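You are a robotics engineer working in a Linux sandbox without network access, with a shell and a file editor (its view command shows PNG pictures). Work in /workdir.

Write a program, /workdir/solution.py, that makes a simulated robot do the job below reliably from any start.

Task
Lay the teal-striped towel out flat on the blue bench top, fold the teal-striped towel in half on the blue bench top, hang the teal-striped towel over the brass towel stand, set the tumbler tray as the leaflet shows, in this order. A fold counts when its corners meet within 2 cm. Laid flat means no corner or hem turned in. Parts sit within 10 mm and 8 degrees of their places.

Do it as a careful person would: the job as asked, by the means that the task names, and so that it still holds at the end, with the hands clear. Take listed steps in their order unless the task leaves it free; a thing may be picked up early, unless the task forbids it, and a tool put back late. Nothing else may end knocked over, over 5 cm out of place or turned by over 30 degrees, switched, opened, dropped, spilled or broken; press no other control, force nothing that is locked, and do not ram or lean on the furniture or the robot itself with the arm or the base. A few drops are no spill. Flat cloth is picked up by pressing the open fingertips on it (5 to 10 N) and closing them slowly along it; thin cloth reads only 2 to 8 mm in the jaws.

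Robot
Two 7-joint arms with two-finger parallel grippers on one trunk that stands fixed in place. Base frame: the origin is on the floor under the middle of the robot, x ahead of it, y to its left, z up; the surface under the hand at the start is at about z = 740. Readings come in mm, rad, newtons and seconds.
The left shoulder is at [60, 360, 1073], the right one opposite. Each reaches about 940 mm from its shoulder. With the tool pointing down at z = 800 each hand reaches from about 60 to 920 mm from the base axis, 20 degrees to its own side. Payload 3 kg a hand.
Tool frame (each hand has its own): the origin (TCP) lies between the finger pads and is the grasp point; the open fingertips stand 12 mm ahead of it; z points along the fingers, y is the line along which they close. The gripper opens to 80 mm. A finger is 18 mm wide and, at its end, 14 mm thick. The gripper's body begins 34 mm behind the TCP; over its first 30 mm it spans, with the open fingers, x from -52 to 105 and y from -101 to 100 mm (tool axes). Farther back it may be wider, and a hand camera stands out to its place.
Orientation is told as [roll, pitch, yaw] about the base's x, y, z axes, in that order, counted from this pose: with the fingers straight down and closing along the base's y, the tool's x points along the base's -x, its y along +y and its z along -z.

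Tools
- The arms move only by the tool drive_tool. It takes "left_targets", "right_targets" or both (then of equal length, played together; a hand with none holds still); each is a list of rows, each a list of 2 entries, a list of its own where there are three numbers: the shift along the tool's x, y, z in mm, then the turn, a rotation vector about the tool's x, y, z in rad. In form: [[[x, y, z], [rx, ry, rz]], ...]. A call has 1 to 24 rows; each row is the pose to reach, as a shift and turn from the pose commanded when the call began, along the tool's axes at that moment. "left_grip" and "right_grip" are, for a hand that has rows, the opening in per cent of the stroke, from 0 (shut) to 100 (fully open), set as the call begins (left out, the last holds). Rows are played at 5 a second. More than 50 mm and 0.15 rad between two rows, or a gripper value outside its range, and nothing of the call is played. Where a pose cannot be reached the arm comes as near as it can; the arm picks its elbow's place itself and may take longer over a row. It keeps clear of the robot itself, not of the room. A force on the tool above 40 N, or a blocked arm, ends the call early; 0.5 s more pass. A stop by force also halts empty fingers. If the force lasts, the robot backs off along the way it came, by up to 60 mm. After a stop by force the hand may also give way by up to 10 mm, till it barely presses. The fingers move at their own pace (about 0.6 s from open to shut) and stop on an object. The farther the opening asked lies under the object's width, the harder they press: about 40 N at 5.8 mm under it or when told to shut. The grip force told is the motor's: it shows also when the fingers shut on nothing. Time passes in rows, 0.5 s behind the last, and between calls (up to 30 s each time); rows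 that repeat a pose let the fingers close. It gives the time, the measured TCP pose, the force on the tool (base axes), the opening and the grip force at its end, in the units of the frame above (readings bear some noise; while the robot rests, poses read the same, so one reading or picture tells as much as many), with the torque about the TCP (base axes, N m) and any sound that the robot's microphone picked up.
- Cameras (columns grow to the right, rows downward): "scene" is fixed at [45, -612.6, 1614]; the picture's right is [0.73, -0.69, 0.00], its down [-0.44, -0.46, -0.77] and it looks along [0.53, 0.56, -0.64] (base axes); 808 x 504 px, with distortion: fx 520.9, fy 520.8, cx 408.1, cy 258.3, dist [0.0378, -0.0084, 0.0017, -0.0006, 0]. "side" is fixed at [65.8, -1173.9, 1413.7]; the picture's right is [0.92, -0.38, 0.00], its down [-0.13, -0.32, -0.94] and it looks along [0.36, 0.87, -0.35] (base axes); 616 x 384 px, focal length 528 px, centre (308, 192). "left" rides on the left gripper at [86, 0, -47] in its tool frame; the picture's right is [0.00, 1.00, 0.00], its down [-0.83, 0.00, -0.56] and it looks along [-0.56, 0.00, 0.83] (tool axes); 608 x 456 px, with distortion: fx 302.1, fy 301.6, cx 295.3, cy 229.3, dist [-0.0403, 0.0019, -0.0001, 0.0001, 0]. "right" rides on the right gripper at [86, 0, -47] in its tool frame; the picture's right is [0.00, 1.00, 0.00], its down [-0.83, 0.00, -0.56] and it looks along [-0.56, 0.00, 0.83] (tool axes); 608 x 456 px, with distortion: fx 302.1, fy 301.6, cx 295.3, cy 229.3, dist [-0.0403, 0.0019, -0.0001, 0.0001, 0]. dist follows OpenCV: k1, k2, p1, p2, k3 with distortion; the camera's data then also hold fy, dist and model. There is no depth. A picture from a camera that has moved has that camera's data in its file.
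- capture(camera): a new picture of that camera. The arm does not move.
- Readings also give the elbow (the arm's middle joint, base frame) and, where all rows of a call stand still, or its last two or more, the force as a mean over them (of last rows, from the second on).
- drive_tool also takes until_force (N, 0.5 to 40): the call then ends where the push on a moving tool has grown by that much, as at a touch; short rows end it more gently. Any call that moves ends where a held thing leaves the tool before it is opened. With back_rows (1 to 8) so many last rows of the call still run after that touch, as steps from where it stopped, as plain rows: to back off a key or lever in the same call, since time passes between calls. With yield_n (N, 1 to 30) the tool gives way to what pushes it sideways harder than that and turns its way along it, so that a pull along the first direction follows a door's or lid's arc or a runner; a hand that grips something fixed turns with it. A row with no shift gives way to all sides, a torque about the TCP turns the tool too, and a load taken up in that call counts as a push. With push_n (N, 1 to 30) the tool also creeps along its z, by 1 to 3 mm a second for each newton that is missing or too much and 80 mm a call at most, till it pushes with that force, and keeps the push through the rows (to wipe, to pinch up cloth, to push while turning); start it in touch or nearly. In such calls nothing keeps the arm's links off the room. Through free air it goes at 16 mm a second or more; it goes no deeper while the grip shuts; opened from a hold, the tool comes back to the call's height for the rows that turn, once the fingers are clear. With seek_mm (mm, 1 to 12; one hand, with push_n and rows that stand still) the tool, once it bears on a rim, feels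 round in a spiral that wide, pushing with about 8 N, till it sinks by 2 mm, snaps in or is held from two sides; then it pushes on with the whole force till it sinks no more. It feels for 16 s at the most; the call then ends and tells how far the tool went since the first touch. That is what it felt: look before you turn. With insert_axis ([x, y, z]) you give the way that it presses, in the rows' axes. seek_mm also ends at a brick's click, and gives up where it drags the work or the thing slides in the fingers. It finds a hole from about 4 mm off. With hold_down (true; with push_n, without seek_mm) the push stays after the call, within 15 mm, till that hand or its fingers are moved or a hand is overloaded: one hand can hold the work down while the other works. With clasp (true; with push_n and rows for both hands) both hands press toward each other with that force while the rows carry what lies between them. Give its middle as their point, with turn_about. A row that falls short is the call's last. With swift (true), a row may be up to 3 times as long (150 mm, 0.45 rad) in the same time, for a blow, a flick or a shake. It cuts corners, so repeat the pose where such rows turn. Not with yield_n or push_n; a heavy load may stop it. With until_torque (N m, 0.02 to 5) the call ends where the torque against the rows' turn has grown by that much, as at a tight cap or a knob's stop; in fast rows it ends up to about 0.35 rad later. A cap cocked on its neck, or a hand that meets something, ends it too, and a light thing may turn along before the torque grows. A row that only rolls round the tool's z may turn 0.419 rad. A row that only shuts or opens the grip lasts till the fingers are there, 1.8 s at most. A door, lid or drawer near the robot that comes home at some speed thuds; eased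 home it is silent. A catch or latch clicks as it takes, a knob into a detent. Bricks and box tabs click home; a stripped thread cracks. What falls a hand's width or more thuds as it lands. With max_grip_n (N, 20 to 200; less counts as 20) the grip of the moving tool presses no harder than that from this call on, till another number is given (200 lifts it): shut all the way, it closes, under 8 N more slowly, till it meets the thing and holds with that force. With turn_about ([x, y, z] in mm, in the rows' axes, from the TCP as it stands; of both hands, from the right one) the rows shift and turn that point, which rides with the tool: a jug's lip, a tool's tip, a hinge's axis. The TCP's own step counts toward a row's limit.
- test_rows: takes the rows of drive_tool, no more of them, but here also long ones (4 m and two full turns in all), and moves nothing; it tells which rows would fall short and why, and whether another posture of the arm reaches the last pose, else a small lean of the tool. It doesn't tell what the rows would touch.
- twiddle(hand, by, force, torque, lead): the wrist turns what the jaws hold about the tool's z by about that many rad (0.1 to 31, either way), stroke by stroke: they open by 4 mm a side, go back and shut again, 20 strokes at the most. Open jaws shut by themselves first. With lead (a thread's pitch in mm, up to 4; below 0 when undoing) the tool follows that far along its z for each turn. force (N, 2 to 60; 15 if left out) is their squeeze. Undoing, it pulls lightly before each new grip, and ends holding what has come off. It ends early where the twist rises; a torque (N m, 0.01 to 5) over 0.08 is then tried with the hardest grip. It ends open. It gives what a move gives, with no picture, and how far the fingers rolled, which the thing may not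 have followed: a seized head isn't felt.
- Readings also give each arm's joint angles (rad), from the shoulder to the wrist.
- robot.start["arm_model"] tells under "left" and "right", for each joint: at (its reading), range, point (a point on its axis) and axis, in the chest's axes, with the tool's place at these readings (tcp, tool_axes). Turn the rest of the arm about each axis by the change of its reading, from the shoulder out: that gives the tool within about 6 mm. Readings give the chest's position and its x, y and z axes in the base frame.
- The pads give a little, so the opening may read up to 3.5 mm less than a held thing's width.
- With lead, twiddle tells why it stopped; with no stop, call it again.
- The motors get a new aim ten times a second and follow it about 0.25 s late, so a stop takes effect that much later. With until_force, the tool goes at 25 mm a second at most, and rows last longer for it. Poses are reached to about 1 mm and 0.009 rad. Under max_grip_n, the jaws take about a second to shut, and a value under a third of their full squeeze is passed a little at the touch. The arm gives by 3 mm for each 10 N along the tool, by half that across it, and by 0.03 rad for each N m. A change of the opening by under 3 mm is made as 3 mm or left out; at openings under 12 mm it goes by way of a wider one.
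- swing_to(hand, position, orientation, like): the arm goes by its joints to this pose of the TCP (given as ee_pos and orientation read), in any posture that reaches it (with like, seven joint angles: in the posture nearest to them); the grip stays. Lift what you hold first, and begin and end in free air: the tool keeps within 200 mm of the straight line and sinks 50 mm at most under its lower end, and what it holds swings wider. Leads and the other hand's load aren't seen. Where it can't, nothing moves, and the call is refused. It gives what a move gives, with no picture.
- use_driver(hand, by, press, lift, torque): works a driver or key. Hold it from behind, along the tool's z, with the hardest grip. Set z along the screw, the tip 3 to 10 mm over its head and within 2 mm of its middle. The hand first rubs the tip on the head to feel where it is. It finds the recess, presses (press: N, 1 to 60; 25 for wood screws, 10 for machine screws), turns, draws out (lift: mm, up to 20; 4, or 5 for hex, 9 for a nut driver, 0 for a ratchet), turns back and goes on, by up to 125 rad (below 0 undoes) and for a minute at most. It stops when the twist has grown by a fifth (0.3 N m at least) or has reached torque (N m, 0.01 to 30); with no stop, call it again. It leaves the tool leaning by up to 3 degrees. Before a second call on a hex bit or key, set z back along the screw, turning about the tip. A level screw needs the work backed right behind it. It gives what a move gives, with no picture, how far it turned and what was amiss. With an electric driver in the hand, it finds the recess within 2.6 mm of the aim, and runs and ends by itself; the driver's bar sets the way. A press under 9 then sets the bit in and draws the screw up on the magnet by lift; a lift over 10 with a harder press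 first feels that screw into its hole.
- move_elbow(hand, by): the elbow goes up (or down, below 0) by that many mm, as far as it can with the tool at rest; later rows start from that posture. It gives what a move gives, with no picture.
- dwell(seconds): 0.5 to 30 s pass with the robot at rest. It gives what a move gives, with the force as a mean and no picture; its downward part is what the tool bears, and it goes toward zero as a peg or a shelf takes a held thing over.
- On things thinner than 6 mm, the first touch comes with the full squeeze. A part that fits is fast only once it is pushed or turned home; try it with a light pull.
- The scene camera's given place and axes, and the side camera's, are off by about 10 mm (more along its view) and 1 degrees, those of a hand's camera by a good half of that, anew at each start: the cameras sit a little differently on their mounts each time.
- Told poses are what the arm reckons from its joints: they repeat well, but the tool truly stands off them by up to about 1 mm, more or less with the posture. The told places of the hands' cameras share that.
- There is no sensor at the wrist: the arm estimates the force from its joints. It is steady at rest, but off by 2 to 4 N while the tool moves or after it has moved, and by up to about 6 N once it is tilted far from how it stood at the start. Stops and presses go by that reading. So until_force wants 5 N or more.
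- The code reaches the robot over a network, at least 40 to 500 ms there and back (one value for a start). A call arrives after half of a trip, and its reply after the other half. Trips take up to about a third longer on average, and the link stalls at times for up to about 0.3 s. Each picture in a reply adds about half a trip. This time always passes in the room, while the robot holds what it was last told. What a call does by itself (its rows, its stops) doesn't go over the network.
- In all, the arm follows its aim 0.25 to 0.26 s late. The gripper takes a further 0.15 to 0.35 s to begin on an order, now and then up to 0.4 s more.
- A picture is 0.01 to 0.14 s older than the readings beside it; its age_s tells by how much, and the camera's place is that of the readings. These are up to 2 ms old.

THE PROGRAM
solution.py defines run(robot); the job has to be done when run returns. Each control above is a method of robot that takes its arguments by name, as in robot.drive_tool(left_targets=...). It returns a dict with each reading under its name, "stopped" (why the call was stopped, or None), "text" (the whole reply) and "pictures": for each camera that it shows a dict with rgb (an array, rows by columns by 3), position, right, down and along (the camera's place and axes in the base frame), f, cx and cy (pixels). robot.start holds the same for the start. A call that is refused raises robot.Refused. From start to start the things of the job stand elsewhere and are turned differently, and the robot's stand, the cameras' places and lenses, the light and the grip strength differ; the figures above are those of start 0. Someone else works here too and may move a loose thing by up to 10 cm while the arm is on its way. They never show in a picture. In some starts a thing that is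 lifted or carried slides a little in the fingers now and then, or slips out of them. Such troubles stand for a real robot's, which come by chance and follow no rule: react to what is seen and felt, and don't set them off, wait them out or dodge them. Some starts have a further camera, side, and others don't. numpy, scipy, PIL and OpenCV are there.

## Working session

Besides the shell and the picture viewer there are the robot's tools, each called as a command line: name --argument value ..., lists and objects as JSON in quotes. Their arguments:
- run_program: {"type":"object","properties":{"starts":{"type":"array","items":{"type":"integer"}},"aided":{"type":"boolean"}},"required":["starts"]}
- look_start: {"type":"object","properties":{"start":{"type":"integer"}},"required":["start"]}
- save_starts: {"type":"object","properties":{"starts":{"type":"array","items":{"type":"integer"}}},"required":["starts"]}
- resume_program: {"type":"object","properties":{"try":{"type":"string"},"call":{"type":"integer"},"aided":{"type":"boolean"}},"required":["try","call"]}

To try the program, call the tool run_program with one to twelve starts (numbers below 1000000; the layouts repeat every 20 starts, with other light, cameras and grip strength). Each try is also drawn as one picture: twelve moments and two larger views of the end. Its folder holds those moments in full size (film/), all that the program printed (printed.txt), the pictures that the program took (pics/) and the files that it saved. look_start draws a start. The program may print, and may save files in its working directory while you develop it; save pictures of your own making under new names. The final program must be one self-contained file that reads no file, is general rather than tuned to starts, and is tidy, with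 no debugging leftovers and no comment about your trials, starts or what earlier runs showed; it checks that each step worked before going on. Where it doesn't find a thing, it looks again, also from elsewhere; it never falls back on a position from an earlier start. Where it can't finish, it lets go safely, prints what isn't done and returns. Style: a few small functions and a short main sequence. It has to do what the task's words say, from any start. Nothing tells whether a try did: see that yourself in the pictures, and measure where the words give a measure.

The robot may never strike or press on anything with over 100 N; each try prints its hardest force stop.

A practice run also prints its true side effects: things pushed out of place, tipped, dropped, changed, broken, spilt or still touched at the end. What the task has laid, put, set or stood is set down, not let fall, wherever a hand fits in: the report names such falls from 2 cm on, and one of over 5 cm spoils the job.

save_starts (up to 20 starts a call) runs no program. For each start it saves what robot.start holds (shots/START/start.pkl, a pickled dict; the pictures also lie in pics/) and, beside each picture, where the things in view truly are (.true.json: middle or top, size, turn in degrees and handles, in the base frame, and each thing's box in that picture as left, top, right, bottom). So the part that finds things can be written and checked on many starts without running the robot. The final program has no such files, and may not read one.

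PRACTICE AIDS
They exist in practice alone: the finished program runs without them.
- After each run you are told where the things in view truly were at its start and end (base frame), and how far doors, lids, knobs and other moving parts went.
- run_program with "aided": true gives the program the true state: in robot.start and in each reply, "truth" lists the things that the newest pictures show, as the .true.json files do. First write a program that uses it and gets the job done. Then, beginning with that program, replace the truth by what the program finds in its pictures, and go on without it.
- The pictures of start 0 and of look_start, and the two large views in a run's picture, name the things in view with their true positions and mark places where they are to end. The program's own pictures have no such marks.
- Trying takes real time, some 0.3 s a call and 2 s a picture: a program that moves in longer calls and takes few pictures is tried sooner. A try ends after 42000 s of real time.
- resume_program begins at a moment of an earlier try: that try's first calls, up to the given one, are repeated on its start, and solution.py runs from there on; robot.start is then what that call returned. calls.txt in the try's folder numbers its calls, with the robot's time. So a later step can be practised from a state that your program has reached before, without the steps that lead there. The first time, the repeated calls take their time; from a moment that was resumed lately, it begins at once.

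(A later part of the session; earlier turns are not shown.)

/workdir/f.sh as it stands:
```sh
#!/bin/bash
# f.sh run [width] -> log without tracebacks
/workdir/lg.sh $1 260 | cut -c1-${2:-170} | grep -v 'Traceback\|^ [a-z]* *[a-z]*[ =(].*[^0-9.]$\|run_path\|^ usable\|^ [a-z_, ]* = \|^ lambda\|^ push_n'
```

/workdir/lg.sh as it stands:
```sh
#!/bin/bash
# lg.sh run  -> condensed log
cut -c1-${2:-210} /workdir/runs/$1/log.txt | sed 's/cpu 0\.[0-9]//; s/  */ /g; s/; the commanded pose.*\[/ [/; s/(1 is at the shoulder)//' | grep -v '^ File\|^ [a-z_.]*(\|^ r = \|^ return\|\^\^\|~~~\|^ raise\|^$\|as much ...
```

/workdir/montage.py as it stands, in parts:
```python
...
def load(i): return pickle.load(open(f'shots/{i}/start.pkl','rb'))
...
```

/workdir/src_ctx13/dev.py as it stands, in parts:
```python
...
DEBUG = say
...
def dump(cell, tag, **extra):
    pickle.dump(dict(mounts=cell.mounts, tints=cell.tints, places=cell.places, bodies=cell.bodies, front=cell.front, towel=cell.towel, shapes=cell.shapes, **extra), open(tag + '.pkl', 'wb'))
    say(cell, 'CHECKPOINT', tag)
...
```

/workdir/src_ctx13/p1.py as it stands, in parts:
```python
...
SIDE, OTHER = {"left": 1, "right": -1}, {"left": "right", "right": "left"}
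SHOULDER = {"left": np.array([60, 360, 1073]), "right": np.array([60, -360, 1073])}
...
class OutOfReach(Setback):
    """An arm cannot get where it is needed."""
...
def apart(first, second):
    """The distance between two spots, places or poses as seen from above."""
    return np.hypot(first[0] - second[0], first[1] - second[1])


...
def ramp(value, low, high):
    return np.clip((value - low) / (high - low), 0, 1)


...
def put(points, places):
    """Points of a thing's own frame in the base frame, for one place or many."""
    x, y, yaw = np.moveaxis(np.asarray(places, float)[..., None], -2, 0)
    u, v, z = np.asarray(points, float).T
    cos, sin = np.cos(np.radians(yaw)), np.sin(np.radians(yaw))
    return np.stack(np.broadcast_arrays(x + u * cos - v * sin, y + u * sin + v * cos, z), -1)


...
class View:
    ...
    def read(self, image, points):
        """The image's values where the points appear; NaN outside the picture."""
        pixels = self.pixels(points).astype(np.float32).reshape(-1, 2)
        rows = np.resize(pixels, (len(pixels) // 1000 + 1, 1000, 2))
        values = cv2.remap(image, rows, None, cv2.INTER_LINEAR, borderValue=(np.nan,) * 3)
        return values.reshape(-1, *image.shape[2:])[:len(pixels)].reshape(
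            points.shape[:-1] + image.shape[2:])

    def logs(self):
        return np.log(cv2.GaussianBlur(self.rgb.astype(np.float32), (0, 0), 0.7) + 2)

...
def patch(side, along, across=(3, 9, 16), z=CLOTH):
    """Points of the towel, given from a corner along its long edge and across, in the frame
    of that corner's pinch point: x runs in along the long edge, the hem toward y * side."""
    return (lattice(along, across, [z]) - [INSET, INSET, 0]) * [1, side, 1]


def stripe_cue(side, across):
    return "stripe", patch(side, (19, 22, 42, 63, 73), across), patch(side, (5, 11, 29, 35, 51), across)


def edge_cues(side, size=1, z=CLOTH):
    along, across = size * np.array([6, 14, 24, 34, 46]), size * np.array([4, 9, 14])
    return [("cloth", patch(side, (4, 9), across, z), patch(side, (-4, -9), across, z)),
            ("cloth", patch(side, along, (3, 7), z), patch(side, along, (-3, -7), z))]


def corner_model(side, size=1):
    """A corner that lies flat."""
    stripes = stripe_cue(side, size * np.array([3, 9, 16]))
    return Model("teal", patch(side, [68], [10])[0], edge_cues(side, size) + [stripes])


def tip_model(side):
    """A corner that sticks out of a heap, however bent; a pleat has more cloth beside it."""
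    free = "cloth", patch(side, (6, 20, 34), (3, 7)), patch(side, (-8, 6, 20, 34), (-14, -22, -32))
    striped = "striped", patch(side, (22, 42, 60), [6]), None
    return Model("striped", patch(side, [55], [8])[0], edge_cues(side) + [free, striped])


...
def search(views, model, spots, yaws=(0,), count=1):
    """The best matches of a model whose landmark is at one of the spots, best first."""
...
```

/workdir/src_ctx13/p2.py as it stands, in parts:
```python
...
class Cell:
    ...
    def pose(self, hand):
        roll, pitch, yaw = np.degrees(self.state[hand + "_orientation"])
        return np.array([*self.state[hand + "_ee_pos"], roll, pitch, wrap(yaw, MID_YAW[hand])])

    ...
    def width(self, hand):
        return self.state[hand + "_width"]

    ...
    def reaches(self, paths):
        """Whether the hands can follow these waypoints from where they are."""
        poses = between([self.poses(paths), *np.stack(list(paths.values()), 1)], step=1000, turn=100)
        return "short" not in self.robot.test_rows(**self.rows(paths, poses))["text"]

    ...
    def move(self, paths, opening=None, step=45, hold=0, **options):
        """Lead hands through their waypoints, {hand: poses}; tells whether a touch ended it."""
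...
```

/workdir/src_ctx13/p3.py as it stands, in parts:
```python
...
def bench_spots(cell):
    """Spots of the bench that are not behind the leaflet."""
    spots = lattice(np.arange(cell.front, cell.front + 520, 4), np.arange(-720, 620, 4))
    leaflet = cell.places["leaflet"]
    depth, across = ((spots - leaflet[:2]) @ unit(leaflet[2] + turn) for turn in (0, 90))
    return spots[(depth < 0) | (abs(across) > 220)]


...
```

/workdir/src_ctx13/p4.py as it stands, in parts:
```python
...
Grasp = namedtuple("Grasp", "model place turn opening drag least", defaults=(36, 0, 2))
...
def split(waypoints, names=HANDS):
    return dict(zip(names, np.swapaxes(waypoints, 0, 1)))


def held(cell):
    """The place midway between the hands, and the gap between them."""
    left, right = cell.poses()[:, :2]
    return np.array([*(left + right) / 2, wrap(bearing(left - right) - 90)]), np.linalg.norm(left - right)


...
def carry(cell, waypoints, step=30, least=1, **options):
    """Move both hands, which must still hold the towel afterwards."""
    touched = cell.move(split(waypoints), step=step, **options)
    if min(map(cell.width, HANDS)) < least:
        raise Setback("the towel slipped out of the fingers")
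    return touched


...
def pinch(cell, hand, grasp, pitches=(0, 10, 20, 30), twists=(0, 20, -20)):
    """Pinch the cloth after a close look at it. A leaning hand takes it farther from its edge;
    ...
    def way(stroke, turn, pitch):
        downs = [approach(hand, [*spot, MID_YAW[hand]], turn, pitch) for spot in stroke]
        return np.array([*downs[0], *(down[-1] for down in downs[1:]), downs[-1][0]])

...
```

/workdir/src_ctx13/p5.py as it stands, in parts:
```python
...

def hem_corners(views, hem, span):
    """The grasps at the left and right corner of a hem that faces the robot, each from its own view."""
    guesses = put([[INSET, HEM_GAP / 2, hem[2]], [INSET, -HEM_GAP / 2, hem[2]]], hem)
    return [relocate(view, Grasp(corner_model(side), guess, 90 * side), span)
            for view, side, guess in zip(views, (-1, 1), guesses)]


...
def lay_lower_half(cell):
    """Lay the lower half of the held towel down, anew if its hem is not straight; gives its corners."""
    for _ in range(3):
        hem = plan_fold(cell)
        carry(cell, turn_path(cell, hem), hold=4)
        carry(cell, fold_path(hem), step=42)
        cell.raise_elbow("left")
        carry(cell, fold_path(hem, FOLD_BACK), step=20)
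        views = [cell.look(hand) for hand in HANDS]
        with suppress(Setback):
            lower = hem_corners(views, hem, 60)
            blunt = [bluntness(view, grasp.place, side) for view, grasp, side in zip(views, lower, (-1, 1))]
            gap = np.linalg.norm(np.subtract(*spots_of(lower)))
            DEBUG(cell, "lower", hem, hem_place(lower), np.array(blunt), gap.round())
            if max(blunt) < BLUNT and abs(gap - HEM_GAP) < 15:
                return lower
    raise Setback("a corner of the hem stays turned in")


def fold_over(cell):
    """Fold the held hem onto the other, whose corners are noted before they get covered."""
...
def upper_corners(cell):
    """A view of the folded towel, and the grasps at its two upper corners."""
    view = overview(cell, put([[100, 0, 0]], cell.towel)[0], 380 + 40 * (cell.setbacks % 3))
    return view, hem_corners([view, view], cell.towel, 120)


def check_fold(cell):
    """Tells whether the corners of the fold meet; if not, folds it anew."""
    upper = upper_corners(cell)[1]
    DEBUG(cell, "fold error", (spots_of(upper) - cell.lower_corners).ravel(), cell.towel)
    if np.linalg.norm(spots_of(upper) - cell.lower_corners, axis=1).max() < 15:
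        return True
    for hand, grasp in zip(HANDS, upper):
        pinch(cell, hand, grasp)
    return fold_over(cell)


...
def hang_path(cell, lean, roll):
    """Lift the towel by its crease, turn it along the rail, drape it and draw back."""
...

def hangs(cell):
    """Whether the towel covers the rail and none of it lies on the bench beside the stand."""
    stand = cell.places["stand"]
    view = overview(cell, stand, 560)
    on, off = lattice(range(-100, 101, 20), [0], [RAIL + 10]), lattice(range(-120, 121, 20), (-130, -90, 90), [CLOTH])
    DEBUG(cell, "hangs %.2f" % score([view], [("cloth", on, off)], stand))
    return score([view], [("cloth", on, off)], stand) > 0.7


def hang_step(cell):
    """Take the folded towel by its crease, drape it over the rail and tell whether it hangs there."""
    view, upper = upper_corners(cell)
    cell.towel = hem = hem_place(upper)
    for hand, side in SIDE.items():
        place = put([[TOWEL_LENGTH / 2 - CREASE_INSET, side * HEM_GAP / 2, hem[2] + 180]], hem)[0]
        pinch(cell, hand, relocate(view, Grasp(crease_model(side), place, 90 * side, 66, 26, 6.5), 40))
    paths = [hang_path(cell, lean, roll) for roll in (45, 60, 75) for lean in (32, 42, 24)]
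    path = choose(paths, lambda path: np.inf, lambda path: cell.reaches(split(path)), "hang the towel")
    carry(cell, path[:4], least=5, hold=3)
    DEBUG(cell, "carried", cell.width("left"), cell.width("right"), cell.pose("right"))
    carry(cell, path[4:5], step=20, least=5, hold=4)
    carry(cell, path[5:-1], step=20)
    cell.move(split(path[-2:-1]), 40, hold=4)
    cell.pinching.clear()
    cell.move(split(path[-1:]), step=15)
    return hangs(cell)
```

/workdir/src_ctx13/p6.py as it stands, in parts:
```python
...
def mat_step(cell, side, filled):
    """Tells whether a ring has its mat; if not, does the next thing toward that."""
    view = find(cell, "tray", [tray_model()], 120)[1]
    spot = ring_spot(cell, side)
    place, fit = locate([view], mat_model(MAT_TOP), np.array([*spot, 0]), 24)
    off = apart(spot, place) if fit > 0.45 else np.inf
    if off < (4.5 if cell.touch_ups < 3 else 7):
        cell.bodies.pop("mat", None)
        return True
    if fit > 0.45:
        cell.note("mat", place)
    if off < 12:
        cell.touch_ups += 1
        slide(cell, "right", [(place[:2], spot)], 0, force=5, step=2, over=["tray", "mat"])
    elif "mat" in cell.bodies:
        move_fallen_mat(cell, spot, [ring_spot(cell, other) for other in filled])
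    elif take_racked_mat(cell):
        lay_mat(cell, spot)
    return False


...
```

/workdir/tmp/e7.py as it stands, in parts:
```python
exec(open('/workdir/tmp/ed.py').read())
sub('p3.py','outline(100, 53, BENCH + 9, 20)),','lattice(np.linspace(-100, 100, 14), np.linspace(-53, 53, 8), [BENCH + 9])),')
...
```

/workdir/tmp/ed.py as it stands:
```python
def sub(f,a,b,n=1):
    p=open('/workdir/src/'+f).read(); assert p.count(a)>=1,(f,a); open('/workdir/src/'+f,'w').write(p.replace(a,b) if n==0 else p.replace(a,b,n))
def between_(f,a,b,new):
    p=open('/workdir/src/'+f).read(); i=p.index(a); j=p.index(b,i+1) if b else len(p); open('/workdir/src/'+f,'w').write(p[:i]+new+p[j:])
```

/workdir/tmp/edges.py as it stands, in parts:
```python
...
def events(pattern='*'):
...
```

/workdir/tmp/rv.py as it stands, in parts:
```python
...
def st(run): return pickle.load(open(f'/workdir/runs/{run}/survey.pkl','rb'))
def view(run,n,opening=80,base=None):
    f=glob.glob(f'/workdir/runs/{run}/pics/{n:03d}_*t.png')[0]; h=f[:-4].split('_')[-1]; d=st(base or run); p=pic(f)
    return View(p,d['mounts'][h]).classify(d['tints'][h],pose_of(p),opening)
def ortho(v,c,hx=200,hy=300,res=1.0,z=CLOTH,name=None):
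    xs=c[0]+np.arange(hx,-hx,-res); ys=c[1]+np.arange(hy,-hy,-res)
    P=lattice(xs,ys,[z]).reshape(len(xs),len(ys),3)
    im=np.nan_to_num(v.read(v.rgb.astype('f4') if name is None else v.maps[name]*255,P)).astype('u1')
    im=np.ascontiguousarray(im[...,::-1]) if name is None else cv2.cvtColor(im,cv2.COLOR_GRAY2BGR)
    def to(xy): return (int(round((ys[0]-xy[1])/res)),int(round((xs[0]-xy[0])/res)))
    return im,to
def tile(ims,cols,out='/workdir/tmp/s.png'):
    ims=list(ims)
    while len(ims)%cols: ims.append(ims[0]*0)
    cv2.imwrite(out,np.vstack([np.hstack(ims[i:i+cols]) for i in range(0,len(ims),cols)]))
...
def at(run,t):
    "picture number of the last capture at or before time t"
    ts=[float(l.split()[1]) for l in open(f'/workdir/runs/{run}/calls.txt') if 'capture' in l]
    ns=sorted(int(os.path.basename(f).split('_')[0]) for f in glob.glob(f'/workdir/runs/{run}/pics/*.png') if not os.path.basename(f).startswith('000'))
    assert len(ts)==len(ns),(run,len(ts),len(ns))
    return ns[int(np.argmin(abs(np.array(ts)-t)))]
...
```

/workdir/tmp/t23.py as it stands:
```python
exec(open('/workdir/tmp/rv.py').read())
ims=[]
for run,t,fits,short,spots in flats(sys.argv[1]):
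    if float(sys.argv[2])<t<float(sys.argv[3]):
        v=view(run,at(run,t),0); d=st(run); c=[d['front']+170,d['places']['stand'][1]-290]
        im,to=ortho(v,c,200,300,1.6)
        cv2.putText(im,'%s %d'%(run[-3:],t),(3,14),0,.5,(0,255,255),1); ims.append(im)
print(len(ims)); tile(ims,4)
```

```bash
cd /workdir && python3 - <<'E'
exec(open('/workdir/tmp/ed.py').read())
sub('p1.py','''def tip_model(side):''','''def upper_model(side):
    """An upper corner of the fold, whose hem may be rippled where it was held."""
    across = (4, 14, 30, 50, 70)
    hem = "cloth", patch(side, (4, 9), across), patch(side, (-4, -9), across)
    return corner_model(side)._replace(cues=[hem, edge_cues(side, 2.2)[1], stripe_cue(side, across)])


def tip_model(side):''')
sub('p5.py','def hem_corners(views, hem, span):','def hem_corners(views, make_model, hem, span):')
sub('p5.py','Grasp(corner_model(side), guess, 90 * side), span)','Grasp(make_model(side), guess, 90 * side), span)')
sub('p5.py','hem_corners(views, hem, 60)','hem_corners(views, corner_model, hem, 60)')
sub('p5.py','hem_corners([view, view], cell.towel, 120)','hem_corners([view, view], upper_model, cell.towel, 120)')
sub('p5.py','''        pinch(cell, hand, grasp)
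    return fold_over(cell)''','''        pinch(cell, hand, grasp._replace(model=corner_model(-SIDE[hand])))
    return fold_over(cell)''')
sub('p5.py','''def hangs(cell):''','''def lift_to_rail(cell):
    """Bring the held towel beside the rail, the right hand leaning no more than its reach calls
    for; gives the rest of the way."""
    rolls = (45, 60, 75) if apart(cell.places["stand"], SHOULDER["right"]) < 985 else (75,)
    first = 0
    for path in [hang_path(cell, lean, roll) for roll in rolls for lean in (32, 42, 24)]:
        if cell.reaches(split(path[first:])):
            with suppress(OutOfReach):
                carry(cell, path[first:4], least=5, hold=3)
                return path[4:]
            first = 3
    raise OutOfReach("there is no room to hang the towel")


def hangs(cell):''')
between_('p5.py','    paths = [hang_path(cell, lean, roll)','    return hangs(cell)','''    over, *drape, back = lift_to_rail(cell)
    DEBUG(cell, "carried", cell.width("left"), cell.width("right"), cell.pose("right"))
    carry(cell, [over], step=20, least=5, hold=4)
    carry(cell, drape, step=20)
    cell.move(split(drape[-1:]), 40, hold=4)
    cell.pinching.clear()
    cell.move(split([back]), step=15)
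''')
sub('p6.py','if off < (4.5 if cell.touch_ups < 3 else 7):','if off < 6.5 + min(cell.touch_ups, 2):')
E
cat tmp/ed.py; tail -22 src/p5.py; python3 tmp/t23.py 104_start1025 0 700; ./f.sh 104_start1025 150 | grep "flat \[\|SETBACK\|plan_flat\|blunt\|smooth\|untuck"
```

```text
def sub(f,a,b,n=1):
    p=open('/workdir/src/'+f).read(); assert p.count(a)>=1,(f,a); open('/workdir/src/'+f,'w').write(p.replace(a,b) if n==0 else p.replace(a,b,n))
def between_(f,a,b,new):
    p=open('/workdir/src/'+f).read(); i=p.index(a); j=p.index(b,i+1) if b else len(p); open('/workdir/src/'+f,'w').write(p[:i]+new+p[j:])
    stand = cell.places["stand"]
    view = overview(cell, stand, 560)
    on, off = lattice(range(-100, 101, 20), [0], [RAIL + 10]), lattice(range(-120, 121, 20), (-130, -90, 90), [CLOTH])
    DEBUG(cell, "hangs %.2f" % score([view], [("cloth", on, off)], stand))
    return score([view], [("cloth", on, off)], stand) > 0.7


def hang_step(cell):
    """Take the folded towel by its crease, drape it over the rail and tell whether it hangs there."""
    view, upper = upper_corners(cell)
    cell.towel = hem = hem_place(upper)
    for hand, side in SIDE.items():
        place = put([[TOWEL_LENGTH / 2 - CREASE_INSET, side * HEM_GAP / 2, hem[2] + 180]], hem)[0]
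        pinch(cell, hand, relocate(view, Grasp(crease_model(side), place, 90 * side, 66, 26, 6.5), 40))
    over, *drape, back = lift_to_rail(cell)
    DEBUG(cell, "carried", cell.width("left"), cell.width("right"), cell.pose("right"))
    carry(cell, [over], step=20, least=5, hold=4)
    carry(cell, drape, step=20)
    cell.move(split(drape[-1:]), 40, hold=4)
    cell.pinching.clear()
    cell.move(split([back]), step=15)
    return hangs(cell)
8
[ 19.0] flat [0.62, 0.63, 0.75, 0.41] [319. 234. 364. 364.] [ 337. -8. 328. -214. 563. -49. 506. -98.]
[ 19.0] plan_flat diagonal [456. -59. 0.] L [ 336. -49. 1134. 0. 9. -0.] 0.0 R [ 421. -450. 1120. -0. 0. 33.] 80.1 
[141.5] flat [0.59, 0.69, 0.82, 0.63] [ 88. 79. 147. 147.] [ 362. 179. 354. -295. 578. 73. 517. -214.]
[141.5] plan_flat edge [406. -29. 0.] L [ 411. -59. 1135. 0. 9. 0.] 0.0 R [ 420. -451. 1120. 0. 0. 32.] 79.6 
[202.2] flat [0.71, 0.94, 0.88, 0.88] [38. 83. 53. 83.] [ 255. 194. 260. -237. 473. 168. 432. -266.]
[202.2] blunt [13. 2. 4. 9.]
[202.2] plan_flat edge [406. -29. 0.] L [ 363. -29. 1135. -0. 9. 0.] 0.0 R [ 421. -451. 1120. 0. 0. 33.] 79.6 
[232.7] SETBACK stopped in row 6 (left hand): the held thing left the tool; the commanded pose is now the measured one flat_step>lay_anew>spread>carry
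[269.3] flat [0.74, 0.45, 0.43, 0.42] [358. 404. 404. 358.] [ 284. -29. 279. -124. 304. -20. 305. -180.]
[269.3] plan_flat diagonal [456. -59. 0.] L [ 385. -49. 1137. -0. 16. 0.] 0.0 R [ 420. -449. 1120. -0. 0. 33.] 79.6 
[388.8] flat [0.47, 0.68, 0.84, 0.78] [ 99. 123. 108. 123.] [ 372. 160. 341. -286. 572. 76. 468. -239.]
[388.8] plan_flat edge [406. -29. 0.] L [ 459. -61. 1136. 1. 16. -0.] 0.0 R [ 419. -448. 1122. -0. 0. 32.] 80.1 
[469.1] flat [0.87, 0.76, 0.85, 0.82] [ 93. 181. 84. 181.] [ 269. 184. 272. -242. 499. 119. 347. -226.]
[469.1] plan_flat edge [406. -29. 0.] L [ 411. -29. 1137. 0. 16. -0.] 0.0 R [ 420. -450. 1120. -0. 0. 32.] 79.6 
[528.2] flat [0.69, 0.73, 0.68, 0.81] [244. 179. 244. 179.] [ 298. 158. 260. -266. 307. 168. 333. -238.]
[528.2] plan_flat edge [406. -29. 0.] L [ 411. -28. 1136. 0. 16. -0.] 0.0 R [ 420. -449. 1120. -0. 0. 32.] 80.1 
[581.6] flat [0.77, 0.61, 0.86, 0.85] [ 92. 93. 149. 149.] [ 274. 211. 290. -249. 441. 140. 488. -148.]
[581.6] plan_flat diagonal [456. -59. 0.] L [ 413. -29. 1136. 0. 16. 0.] 0.0 R [ 420. -450. 1121. 0. -0. 32.] 79.6 
```

View /workdir/tmp/s.png

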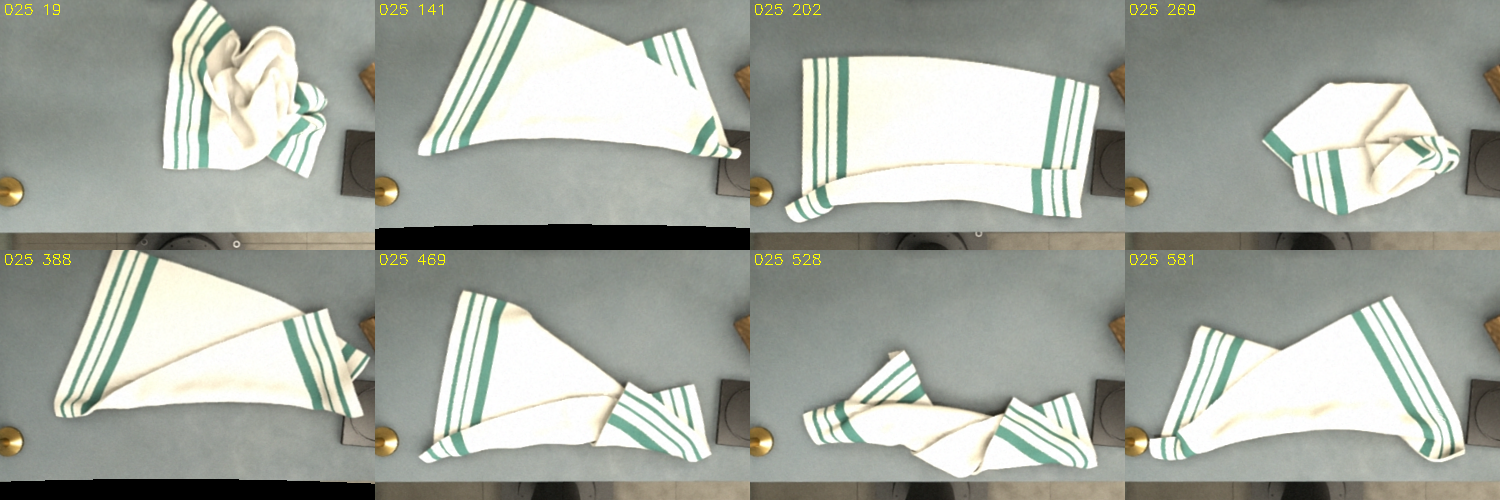

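```bash
cd /workdir && python3 tmp/t23.py 104_start1031 0 700; cp tmp/s.png tmp/a.png; python3 tmp/t23.py 104_start1032 0 700; python3 -c "
import cv2,numpy as np
cv2.imwrite('tmp/s.png',np.vstack([cv2.imread('tmp/a.png'),cv2.imread('tmp/s.png')]))"; for r in 1031 1032; do ./f.sh 104_start$r 120 | grep "flat \[\|SETBACK\|plan_flat\|blunt\|smooth\|untuck" | cut -c1-110; done
```

```text
9
9
[ 20.4] flat [0.86, 0.88, 0.47, 0.52] [300. 316. 316. 300.] [322. 287. 275. 94. 324. 282. 316. 77.]
[ 20.4] plan_flat diagonal [446. 149. 0.] L [ 335. 149. 1134. 0. 9. 0.] 0.0 R [ 420. -449. 1120. -0. 0. 33.] 8
[145.1] flat [0.93, 0.44, 0.87, 0.93] [ 65. 175. 56. 175.] [313. 332. 346. -90. 568. 307. 429. -97.]
[145.1] plan_flat edge [436. 169. 0.] L [ 403. 148. 1134. 0. 9. 0.] 0.0 R [ 421. -450. 1119. 0. 0. 33.] 80.0 
[209.5] flat [0.58, 0.45, 0.9, 0.84] [ 69. 155. 127. 155.] [289. 409. 354. -36. 515. 311. 451. -2.]
[209.5] plan_flat edge [436. 169. 0.] L [ 392. 169. 1135. 0. 9. -0.] 0.0 R [ 420. -449. 1121. 0. -0. 33.] 80.0
[271.5] flat [0.87, 0.89, 0.76, 0.79] [244. 190. 244. 190.] [276. 407. 328. -19. 264. 401. 393. -0.]
[271.5] plan_flat edge [436. 169. 0.] L [ 390. 169. 1134. -0. 9. -0.] 0.0 R [ 420. -449. 1120. -0. 0. 32.] 80.
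[329.2] flat [0.47, 0.8, 0.49, 0.74] [122. 180. 104. 180.] [295. 368. 302. -25. 467. 347. 379. -11.]
[329.2] plan_flat diagonal [446. 149. 0.] L [ 393. 168. 1133. 0. 9. 1.] 0.0 R [ 420. -450. 1121. -0. 0. 32.] 8
[466.1] flat [0.49, 0.88, 0.85, 0.89] [71. 63. 71. 41.] [346. 359. 337. -18. 530. 389. 588. -43.]
[466.1] blunt [28. 7. 8. 2.]
[485.2] untuck L [364. 338. 853. 0. -0. -65.] 0.0 R [ 419. -451. 1120. -0. 0. 32.] 79.7 
[489.7] flat [0.48, 0.88, 0.86, 0.89] [112. 58. 112. 66.] [399. 358. 336. -18. 541. 392. 588. -43.]
[489.7] plan_flat edge [436. 169. 0.] L [ 407. 171. 1134. -0. 9. -0.] 0.0 R [ 420. -450. 1120. -0. 0. 32.] 79.
[556.7] flat [0.94, 0.91, 0.91, 0.76] [35. 53. 35. 53.] [290. 376. 294. -60. 513. 377. 498. -63.]
[556.7] blunt [8. 6. 2. 8.]
[556.7] plan_flat edge [436. 169. 0.] L [ 392. 169. 1134. 0. 9. -0.] 0.0 R [ 421. -451. 1120. 0. -0. 33.] 79.4
[592.9] SETBACK stopped in row 8 (right hand): the held thing left the tool; the commanded pose is now the mea
[631.5] flat [0.68, 0.42, 0.8, 0.42] [380. 380. 369. 175.] [297. 328. 292. 268. 394. 366. 413. 13.]
[631.5] plan_flat diagonal [446. 149. 0.] L [ 384. 148. 1137. 0. 16. -0.] 0.0 R [ 420. -450. 1120. 0. -0. 33.]
[ 20.1] flat [0.89, 0.74, 0.46, 0.43] [301. 304. 304. 301.] [447. 191. 519. -9. 551. 195. 504. -10.]
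[ 20.1] plan_flat diagonal [486. 133. 0.] L [ 402. 149. 1134. 0. 9. -0.] 0.0 R [ 420. -450. 1120. 0. 0. 33.] 8
[129.9] flat [0.66, 0.43, 0.86, 0.89] [339. 369. 369. 199.] [385. 351. 437. 265. 576. 237. 565. -4.]
[129.9] plan_flat edge [486. 143. 0.] L [ 444. 132. 1133. 0. 9. 0.] 0.0 R [ 420. -450. 1119. 0. -0. 33.] 80.0 
[191.9] flat [0.92, 0.64, 0.69, 0.86] [241. 28. 196. 241.] [347. 348. 329. -75. 552. 353. 487. 118.]
[191.9] plan_flat diagonal [486. 133. 0.] L [ 442. 142. 1134. 0. 9. 0.] 0.0 R [ 418. -448. 1122. 0. 0. 32.] 80
[340.2] flat [0.47, 0.88, 0.88, 0.88] [179. 104. 154. 179.] [449. 322. 382. -90. 549. 292. 509. -4.]
[340.2] plan_flat edge [486. 143. 0.] L [ 443. 133. 1134. 0. 9. 0.] 0.0 R [ 420. -452. 1120. 0. -0. 33.] 79.7 
[402.2] flat [0.72, 0.65, 0.73, 0.77] [230. 113. 230. 193.] [327. 364. 306. -28. 355. 366. 459. 75.]
[402.2] plan_flat edge [486. 143. 0.] L [ 443. 142. 1134. 0. 9. 0.] 0.0 R [ 421. -450. 1119. 0. 0. 33.] 80.0 
[454.2] flat [0.5, 0.71, 0.76, 0.44] [142. 171. 113. 171.] [350. 355. 362. -67. 493. 331. 424. -6.]
[454.2] plan_flat edge [486. 143. 0.] L [ 442. 142. 1134. 0. 9. 0.] 0.0 R [ 422. -450. 1120. 0. 0. 33.] 79.7 
[516.0] flat [0.52, 0.5, 0.41, 0.61] [435. 262. 244. 435.] [365. 175. 378. -2. 415. 325. 424. 129.]
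[516.0] plan_flat diagonal [486. 133. 0.] L [ 443. 142. 1134. 0. 9. 0.] 0.0 R [ 419. -449. 1120. -0. 0. 32.] 7
[635.1] flat [0.59, 0.72, 0.8, 0.53] [152. 159. 140. 159.] [459. 322. 308. 57. 586. 301. 365. -24.]
[635.1] plan_flat edge [486. 143. 0.] L [ 441. 133. 1134. -0. 9. 0.] 0.0 R [ 419. -448. 1122. -0. 0. 32.] 80.0
[698.0] flat [0.84, 0.68, 0.86, 0.75] [ 80. 155. 73. 155.] [349. 377. 331. -86. 561. 295. 426. -47.]
[698.0] plan_flat edge [486. 143. 0.] L [ 442. 142. 1134. 0. 9. 0.] 0.0 R [ 418. -450. 1120. 0. -0. 32.] 79.7 
```

View /workdir/tmp/s.png

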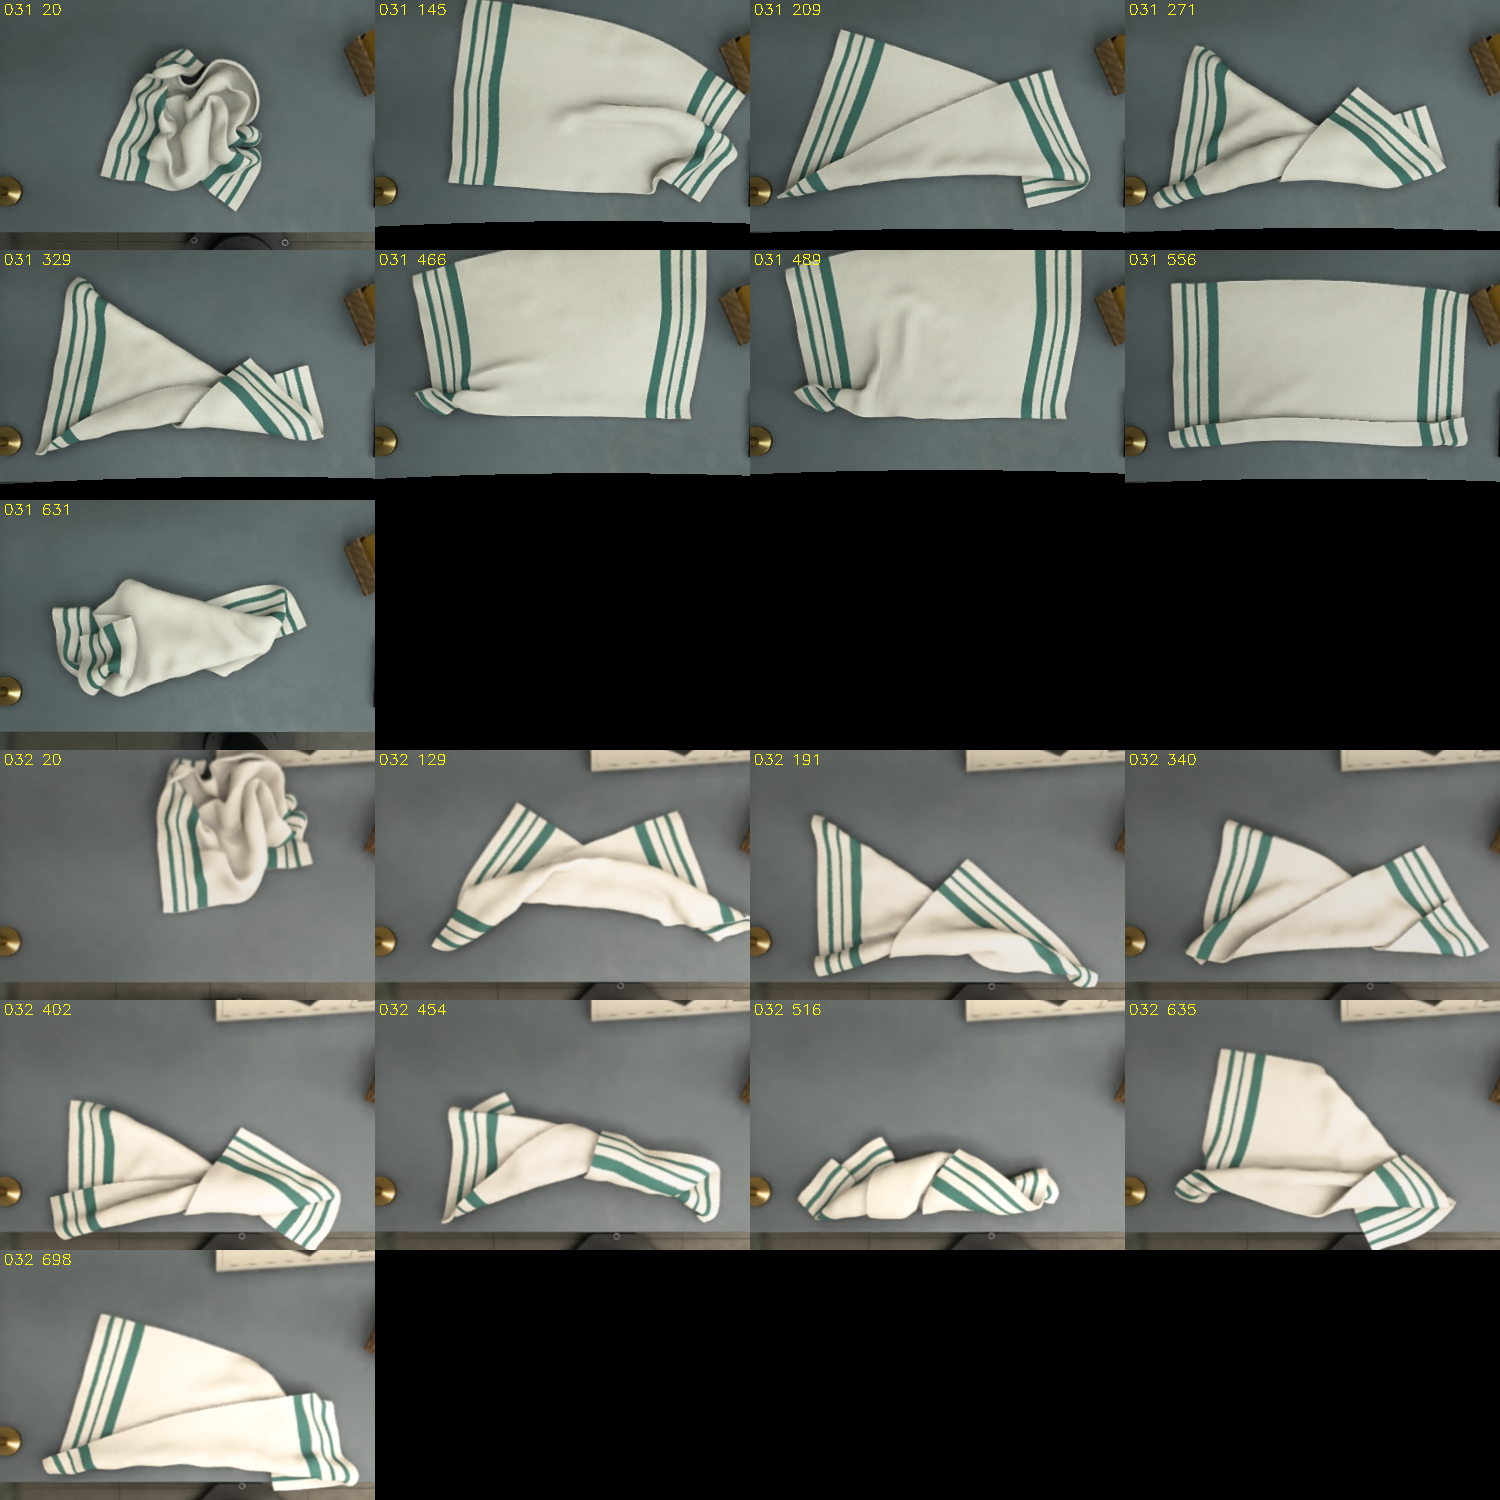

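```bash
cd /workdir && cat tmp/edges.py tmp/e2.py; python3 tmp/e2.py "e['run'][:3]=='104' and not e['ok']"
```

```text
exec(open('/workdir/tmp/rv.py').read())
def arr(s): return np.array(s.replace('-',' -').split(),float)
def events(pattern='*'):
    out=[]
    for f in sorted(glob.glob(f'/workdir/runs/{pattern}/log.txt')):
        run=f.split('/')[-2]
        if int(run[:3])<48 or not os.path.exists(f'/workdir/runs/{run}/survey.pkl'): continue
        parts=re.split(r'(?=\[ *[\d.]+\] flat \[)',open(f).read())[1:]; prev=None
        for p,nx in zip(parts,parts[1:]+['']):
            k=re.search(r'plan_flat (\w+)',p); t=float(re.match(r'\[ *([\d.]+)',p)[1])
            if not k: continue
            g={h:(arr(a if h=='left' else b),float(wa if h=='left' else wb)) for h,a,wa,b,wb in re.findall(r'pinch (left|right) +L \[(.*?)\] ([\d.]+) R \[(.*?)\] ([\d.]+)',p)}
            sb=re.search(r'SETBACK (.{0,70})',p); m=re.match(r'\[ *([\d.]+)\] flat \[(.*?)\] \[(.*?)\]',nx)
            ok=bool(m) and 'plan_flat' not in nx.split('CHECKPOINT')[0]
            out.append(dict(run=run,t=t,kind=k[1],prev=prev,g=g,sb=sb and sb[1],t2=m and float(m[1]),short=m and arr(m[3]).max(),ok=ok)); prev=k[1]+('!' if sb else '')
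    return out
if __name__=='__main__':
    for e in events():
        if e['kind']=='edge':
            g=e['g']; print(e['run'],e['t'],e['prev'],'OK ' if e['ok'] else '-- ',e['short'],len(g)==2 and 'd %.0f w %.1f %.1f'%(np.linalg.norm((g['left'][0]-g['right'][0])[:2]),g['left'][1],g['right'][1]),e['sb'])
__name__='x'; exec(open('/workdir/tmp/edges.py').read())
def top(run,t,res=2.4):
    v=view(run,at(run,t),0); d=st(run); c=[d['front']+190,d['places']['stand'][1]-290]
    return ortho(v,c,220,300,res)
ims=[]
for e in events():
    if e['kind']=='edge' and len(e['g'])==2 and e['t2'] and eval(sys.argv[1]):
        try: a,to=top(e['run'],e['t']); b,_=top(e['run'],e['t2'])
        except Exception as x: print(e['run'],x); continue
        for h,(p,w) in e['g'].items():
            cv2.line(a,to(p[:2]-20*unit(p[5]+90)),to(p[:2]+20*unit(p[5]+90)),(0,0,255),2); cv2.putText(a,'%.0f'%w,to(p[:2]+[-45,10]),0,.45,(255,0,0),1)
        cv2.putText(a,'%s %d'%(e['run'][-4:],e['t']),(3,12),0,.45,(0,255,255),1); cv2.putText(b,('OK ' if e['ok'] else '')+(e['sb'] or '')[:34],(3,12),0,.42,(0,255,255),1)
        ims.append(np.hstack([a,b,a[:,:6]*0]))
print(len(ims)); tile(ims,3)
18
```

View /workdir/tmp/s.png

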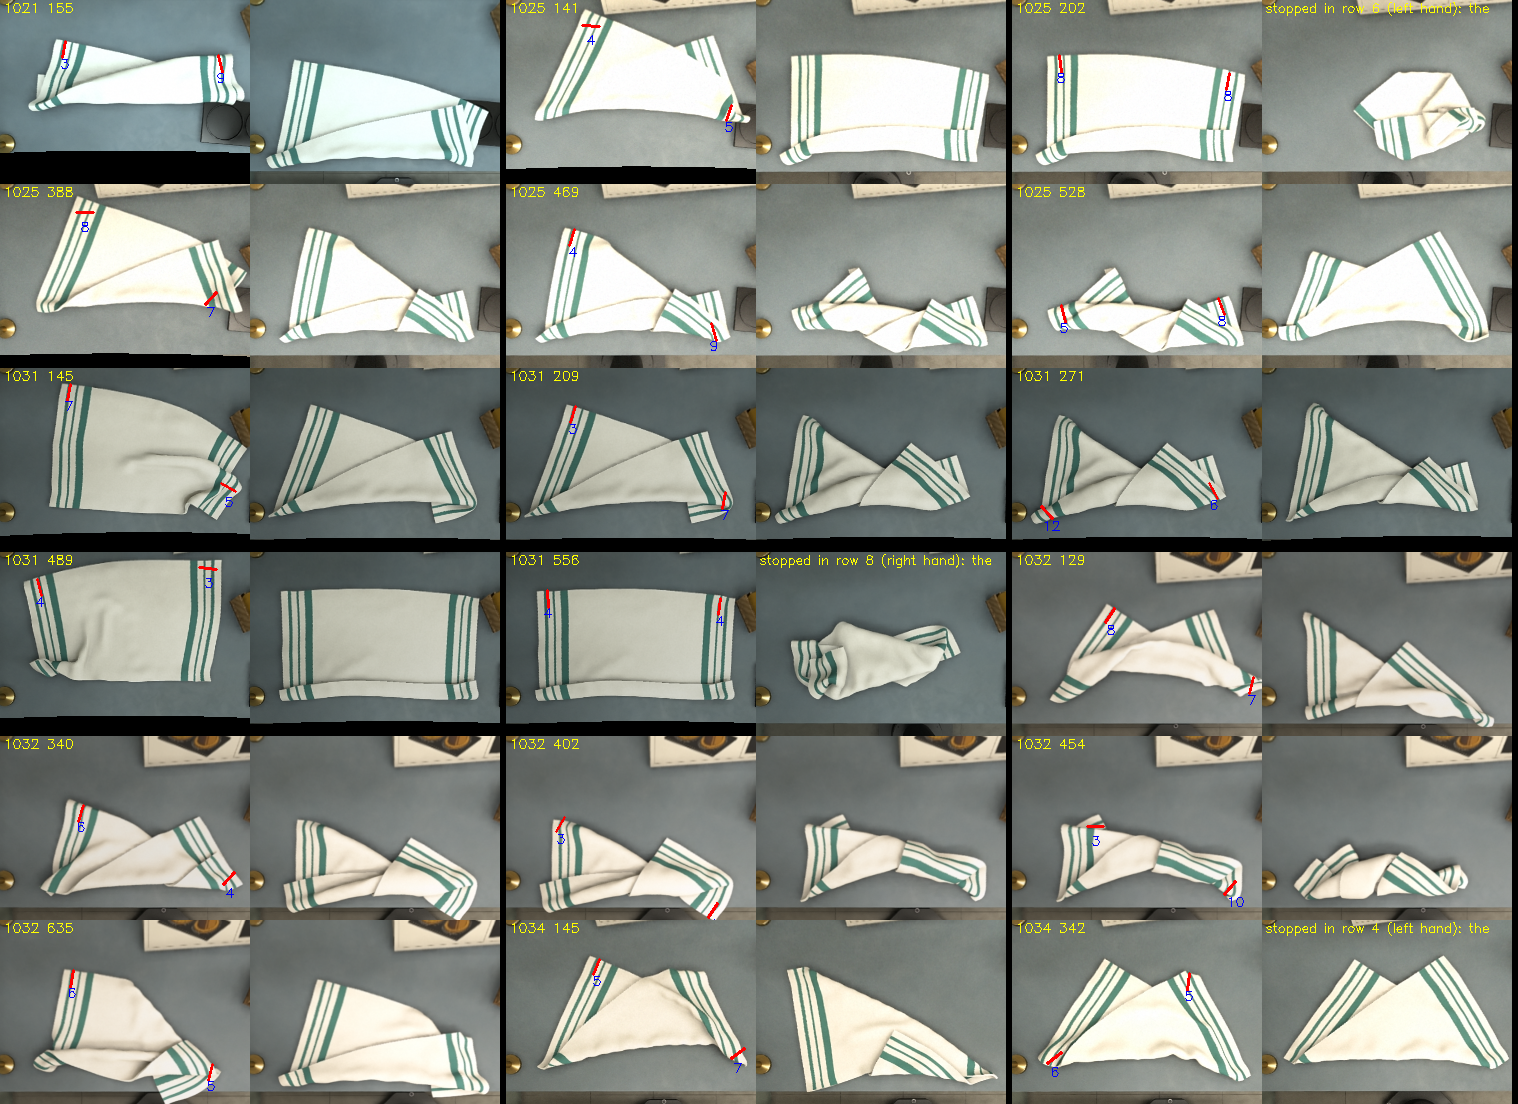

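```bash
cd /workdir && cat tmp/e4.py; nproc; cat > tmp/e5.py <<'E'
__name__='x'; exec(open('/workdir/tmp/edges.py').read())
# cache views + corner candidates of all non-first lifts
from multiprocessing import Pool
import types
ev=[e for e in events() if e['prev']]
print(len(ev))
out=[]
for e in ev:
    try: n=at(e['run'],e['t']); v=view(e['run'],n,0)
    except Exception as x: continue
    d=st(e['run']); cell=types.SimpleNamespace(**d); C=[]
    for side, ahead in itertools.product((1, -1), (-90, 90)):
        for place, fit in search([v], corner_model(side, 2.2), bench_spots(cell), ahead + np.arange(-54, 55, 6), 2):
            if fit>.5: C.append((side,ahead,place,fit))
    out.append(dict(e,n=n,C=C))
pickle.dump(out,open('/workdir/tmp/e5.pkl','wb')); print(len(out))
E
time python3 tmp/e5.py
```

```text
__name__='x'; exec(open('/workdir/tmp/edges.py').read())
class R: start={}
ims=[]
for e in events():
    if e['kind'] in('edge','diagonal') and eval(sys.argv[1]):
        try: v=view(e['run'],at(e['run'],e['t']),0)
        except Exception: continue
        d=st(e['run']); cell=Cell(R); cell.bodies=d['bodies']; cell.places=d['places']; cell.front=d['front']
        a,to=ortho(v,[d['front']+190,d['places']['stand'][1]-290],220,300,2.4)
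        for g in find_long_edge(cell,v) or ():
            p=g.place; cv2.line(a,to(p[:2]-20*unit(p[2]+90)),to(p[:2]+20*unit(p[2]+90)),(0,0,255) if g.opening==36 else (255,0,255),2)
        for h,(p,w) in e['g'].items():
            if e['kind']=='edge': cv2.circle(a,to(p),3,(255,0,0),1)
        cv2.putText(a,'%s %d %s'%(e['run'][-4:],e['t'],'OK' if e['ok'] else ''),(3,12),0,.45,(0,255,255),1); ims.append(a)
print(len(ims)); tile(ims[:42],6)
2
204
101
real	0m29.955s
user	0m29.794s
sys	0m0.230s
```

```bash
cd /workdir && cat > tmp/e6.py <<'E'
__name__='x'; exec(open('/workdir/tmp/edges.py').read())
E=pickle.load(open('/workdir/tmp/e5.pkl','rb'))
from scipy.ndimage import maximum_filter1d
def trace(view,place,side):
    along,across=np.arange(80,441,4),np.arange(-90,91,1.5)
    P=put(patch(side,along,across),place).reshape(len(along),-1,3)
    light=np.nan_to_num(view.read(view.logs()[...,2].copy(),P))
    cloth=np.nan_to_num(view.read(view.maps['cloth'],P))
    step=ramp(np.roll(light,-3,1)-light,0.015,0.06)*np.roll(cloth,-4,1)
    tot=np.where(abs(across)<6,0,-1e3); T=[]
    for row in step:
        tot=np.maximum(tot,maximum_filter1d(tot,3)-0.15)+row; T.append(tot)
    j=tot.argmax(); path=[]
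    for i in range(len(T)-1,-1,-1):
        path.append((P[i,j],step[i,j]))
        if i: 
            c=[k for k in (j,j-1,j+1) if 0<=k<len(tot)]; j=max(c,key=lambda k:T[i-1][k]-.15*(k!=j))
    return tot.max()/len(along),path
if __name__=='x':
  ims=[]
  a0,a1=map(int,sys.argv[1:3])
  for i,e in list(enumerate(E))[a0:a1]:
    v=view(e['run'],e['n'],0); d=st(e['run'])
    a,to=ortho(v,[d['front']+190,d['places']['stand'][1]-290],210,300,1.7)
    for side,ahead,place,fit in e['C']:
        s,path=trace(v,place,side)
        for p,k in path[::3]: cv2.circle(a,to(p),1,(0,0,255) if k>.5 else (255,128,0),-1)
        cv2.putText(a,'%d/%d'%(100*s,100*fit),to(place[:2]+[0,30]),0,.45,(200,0,200),1)
    for h,(p,w) in e['g'].items():
        if e['kind']=='edge': cv2.circle(a,to(p),5,(255,0,0),1)
    cv2.putText(a,'%d: %s %d %s %s'%(i,e['run'][-4:],e['t'],e['kind'][:4],'OK' if e['ok'] else ''),(3,12),0,.45,(0,255,255),1); ims.append(a)
  tile(ims,5)
E
python3 tmp/e6.py 66 101
```

```text
(no output)
```

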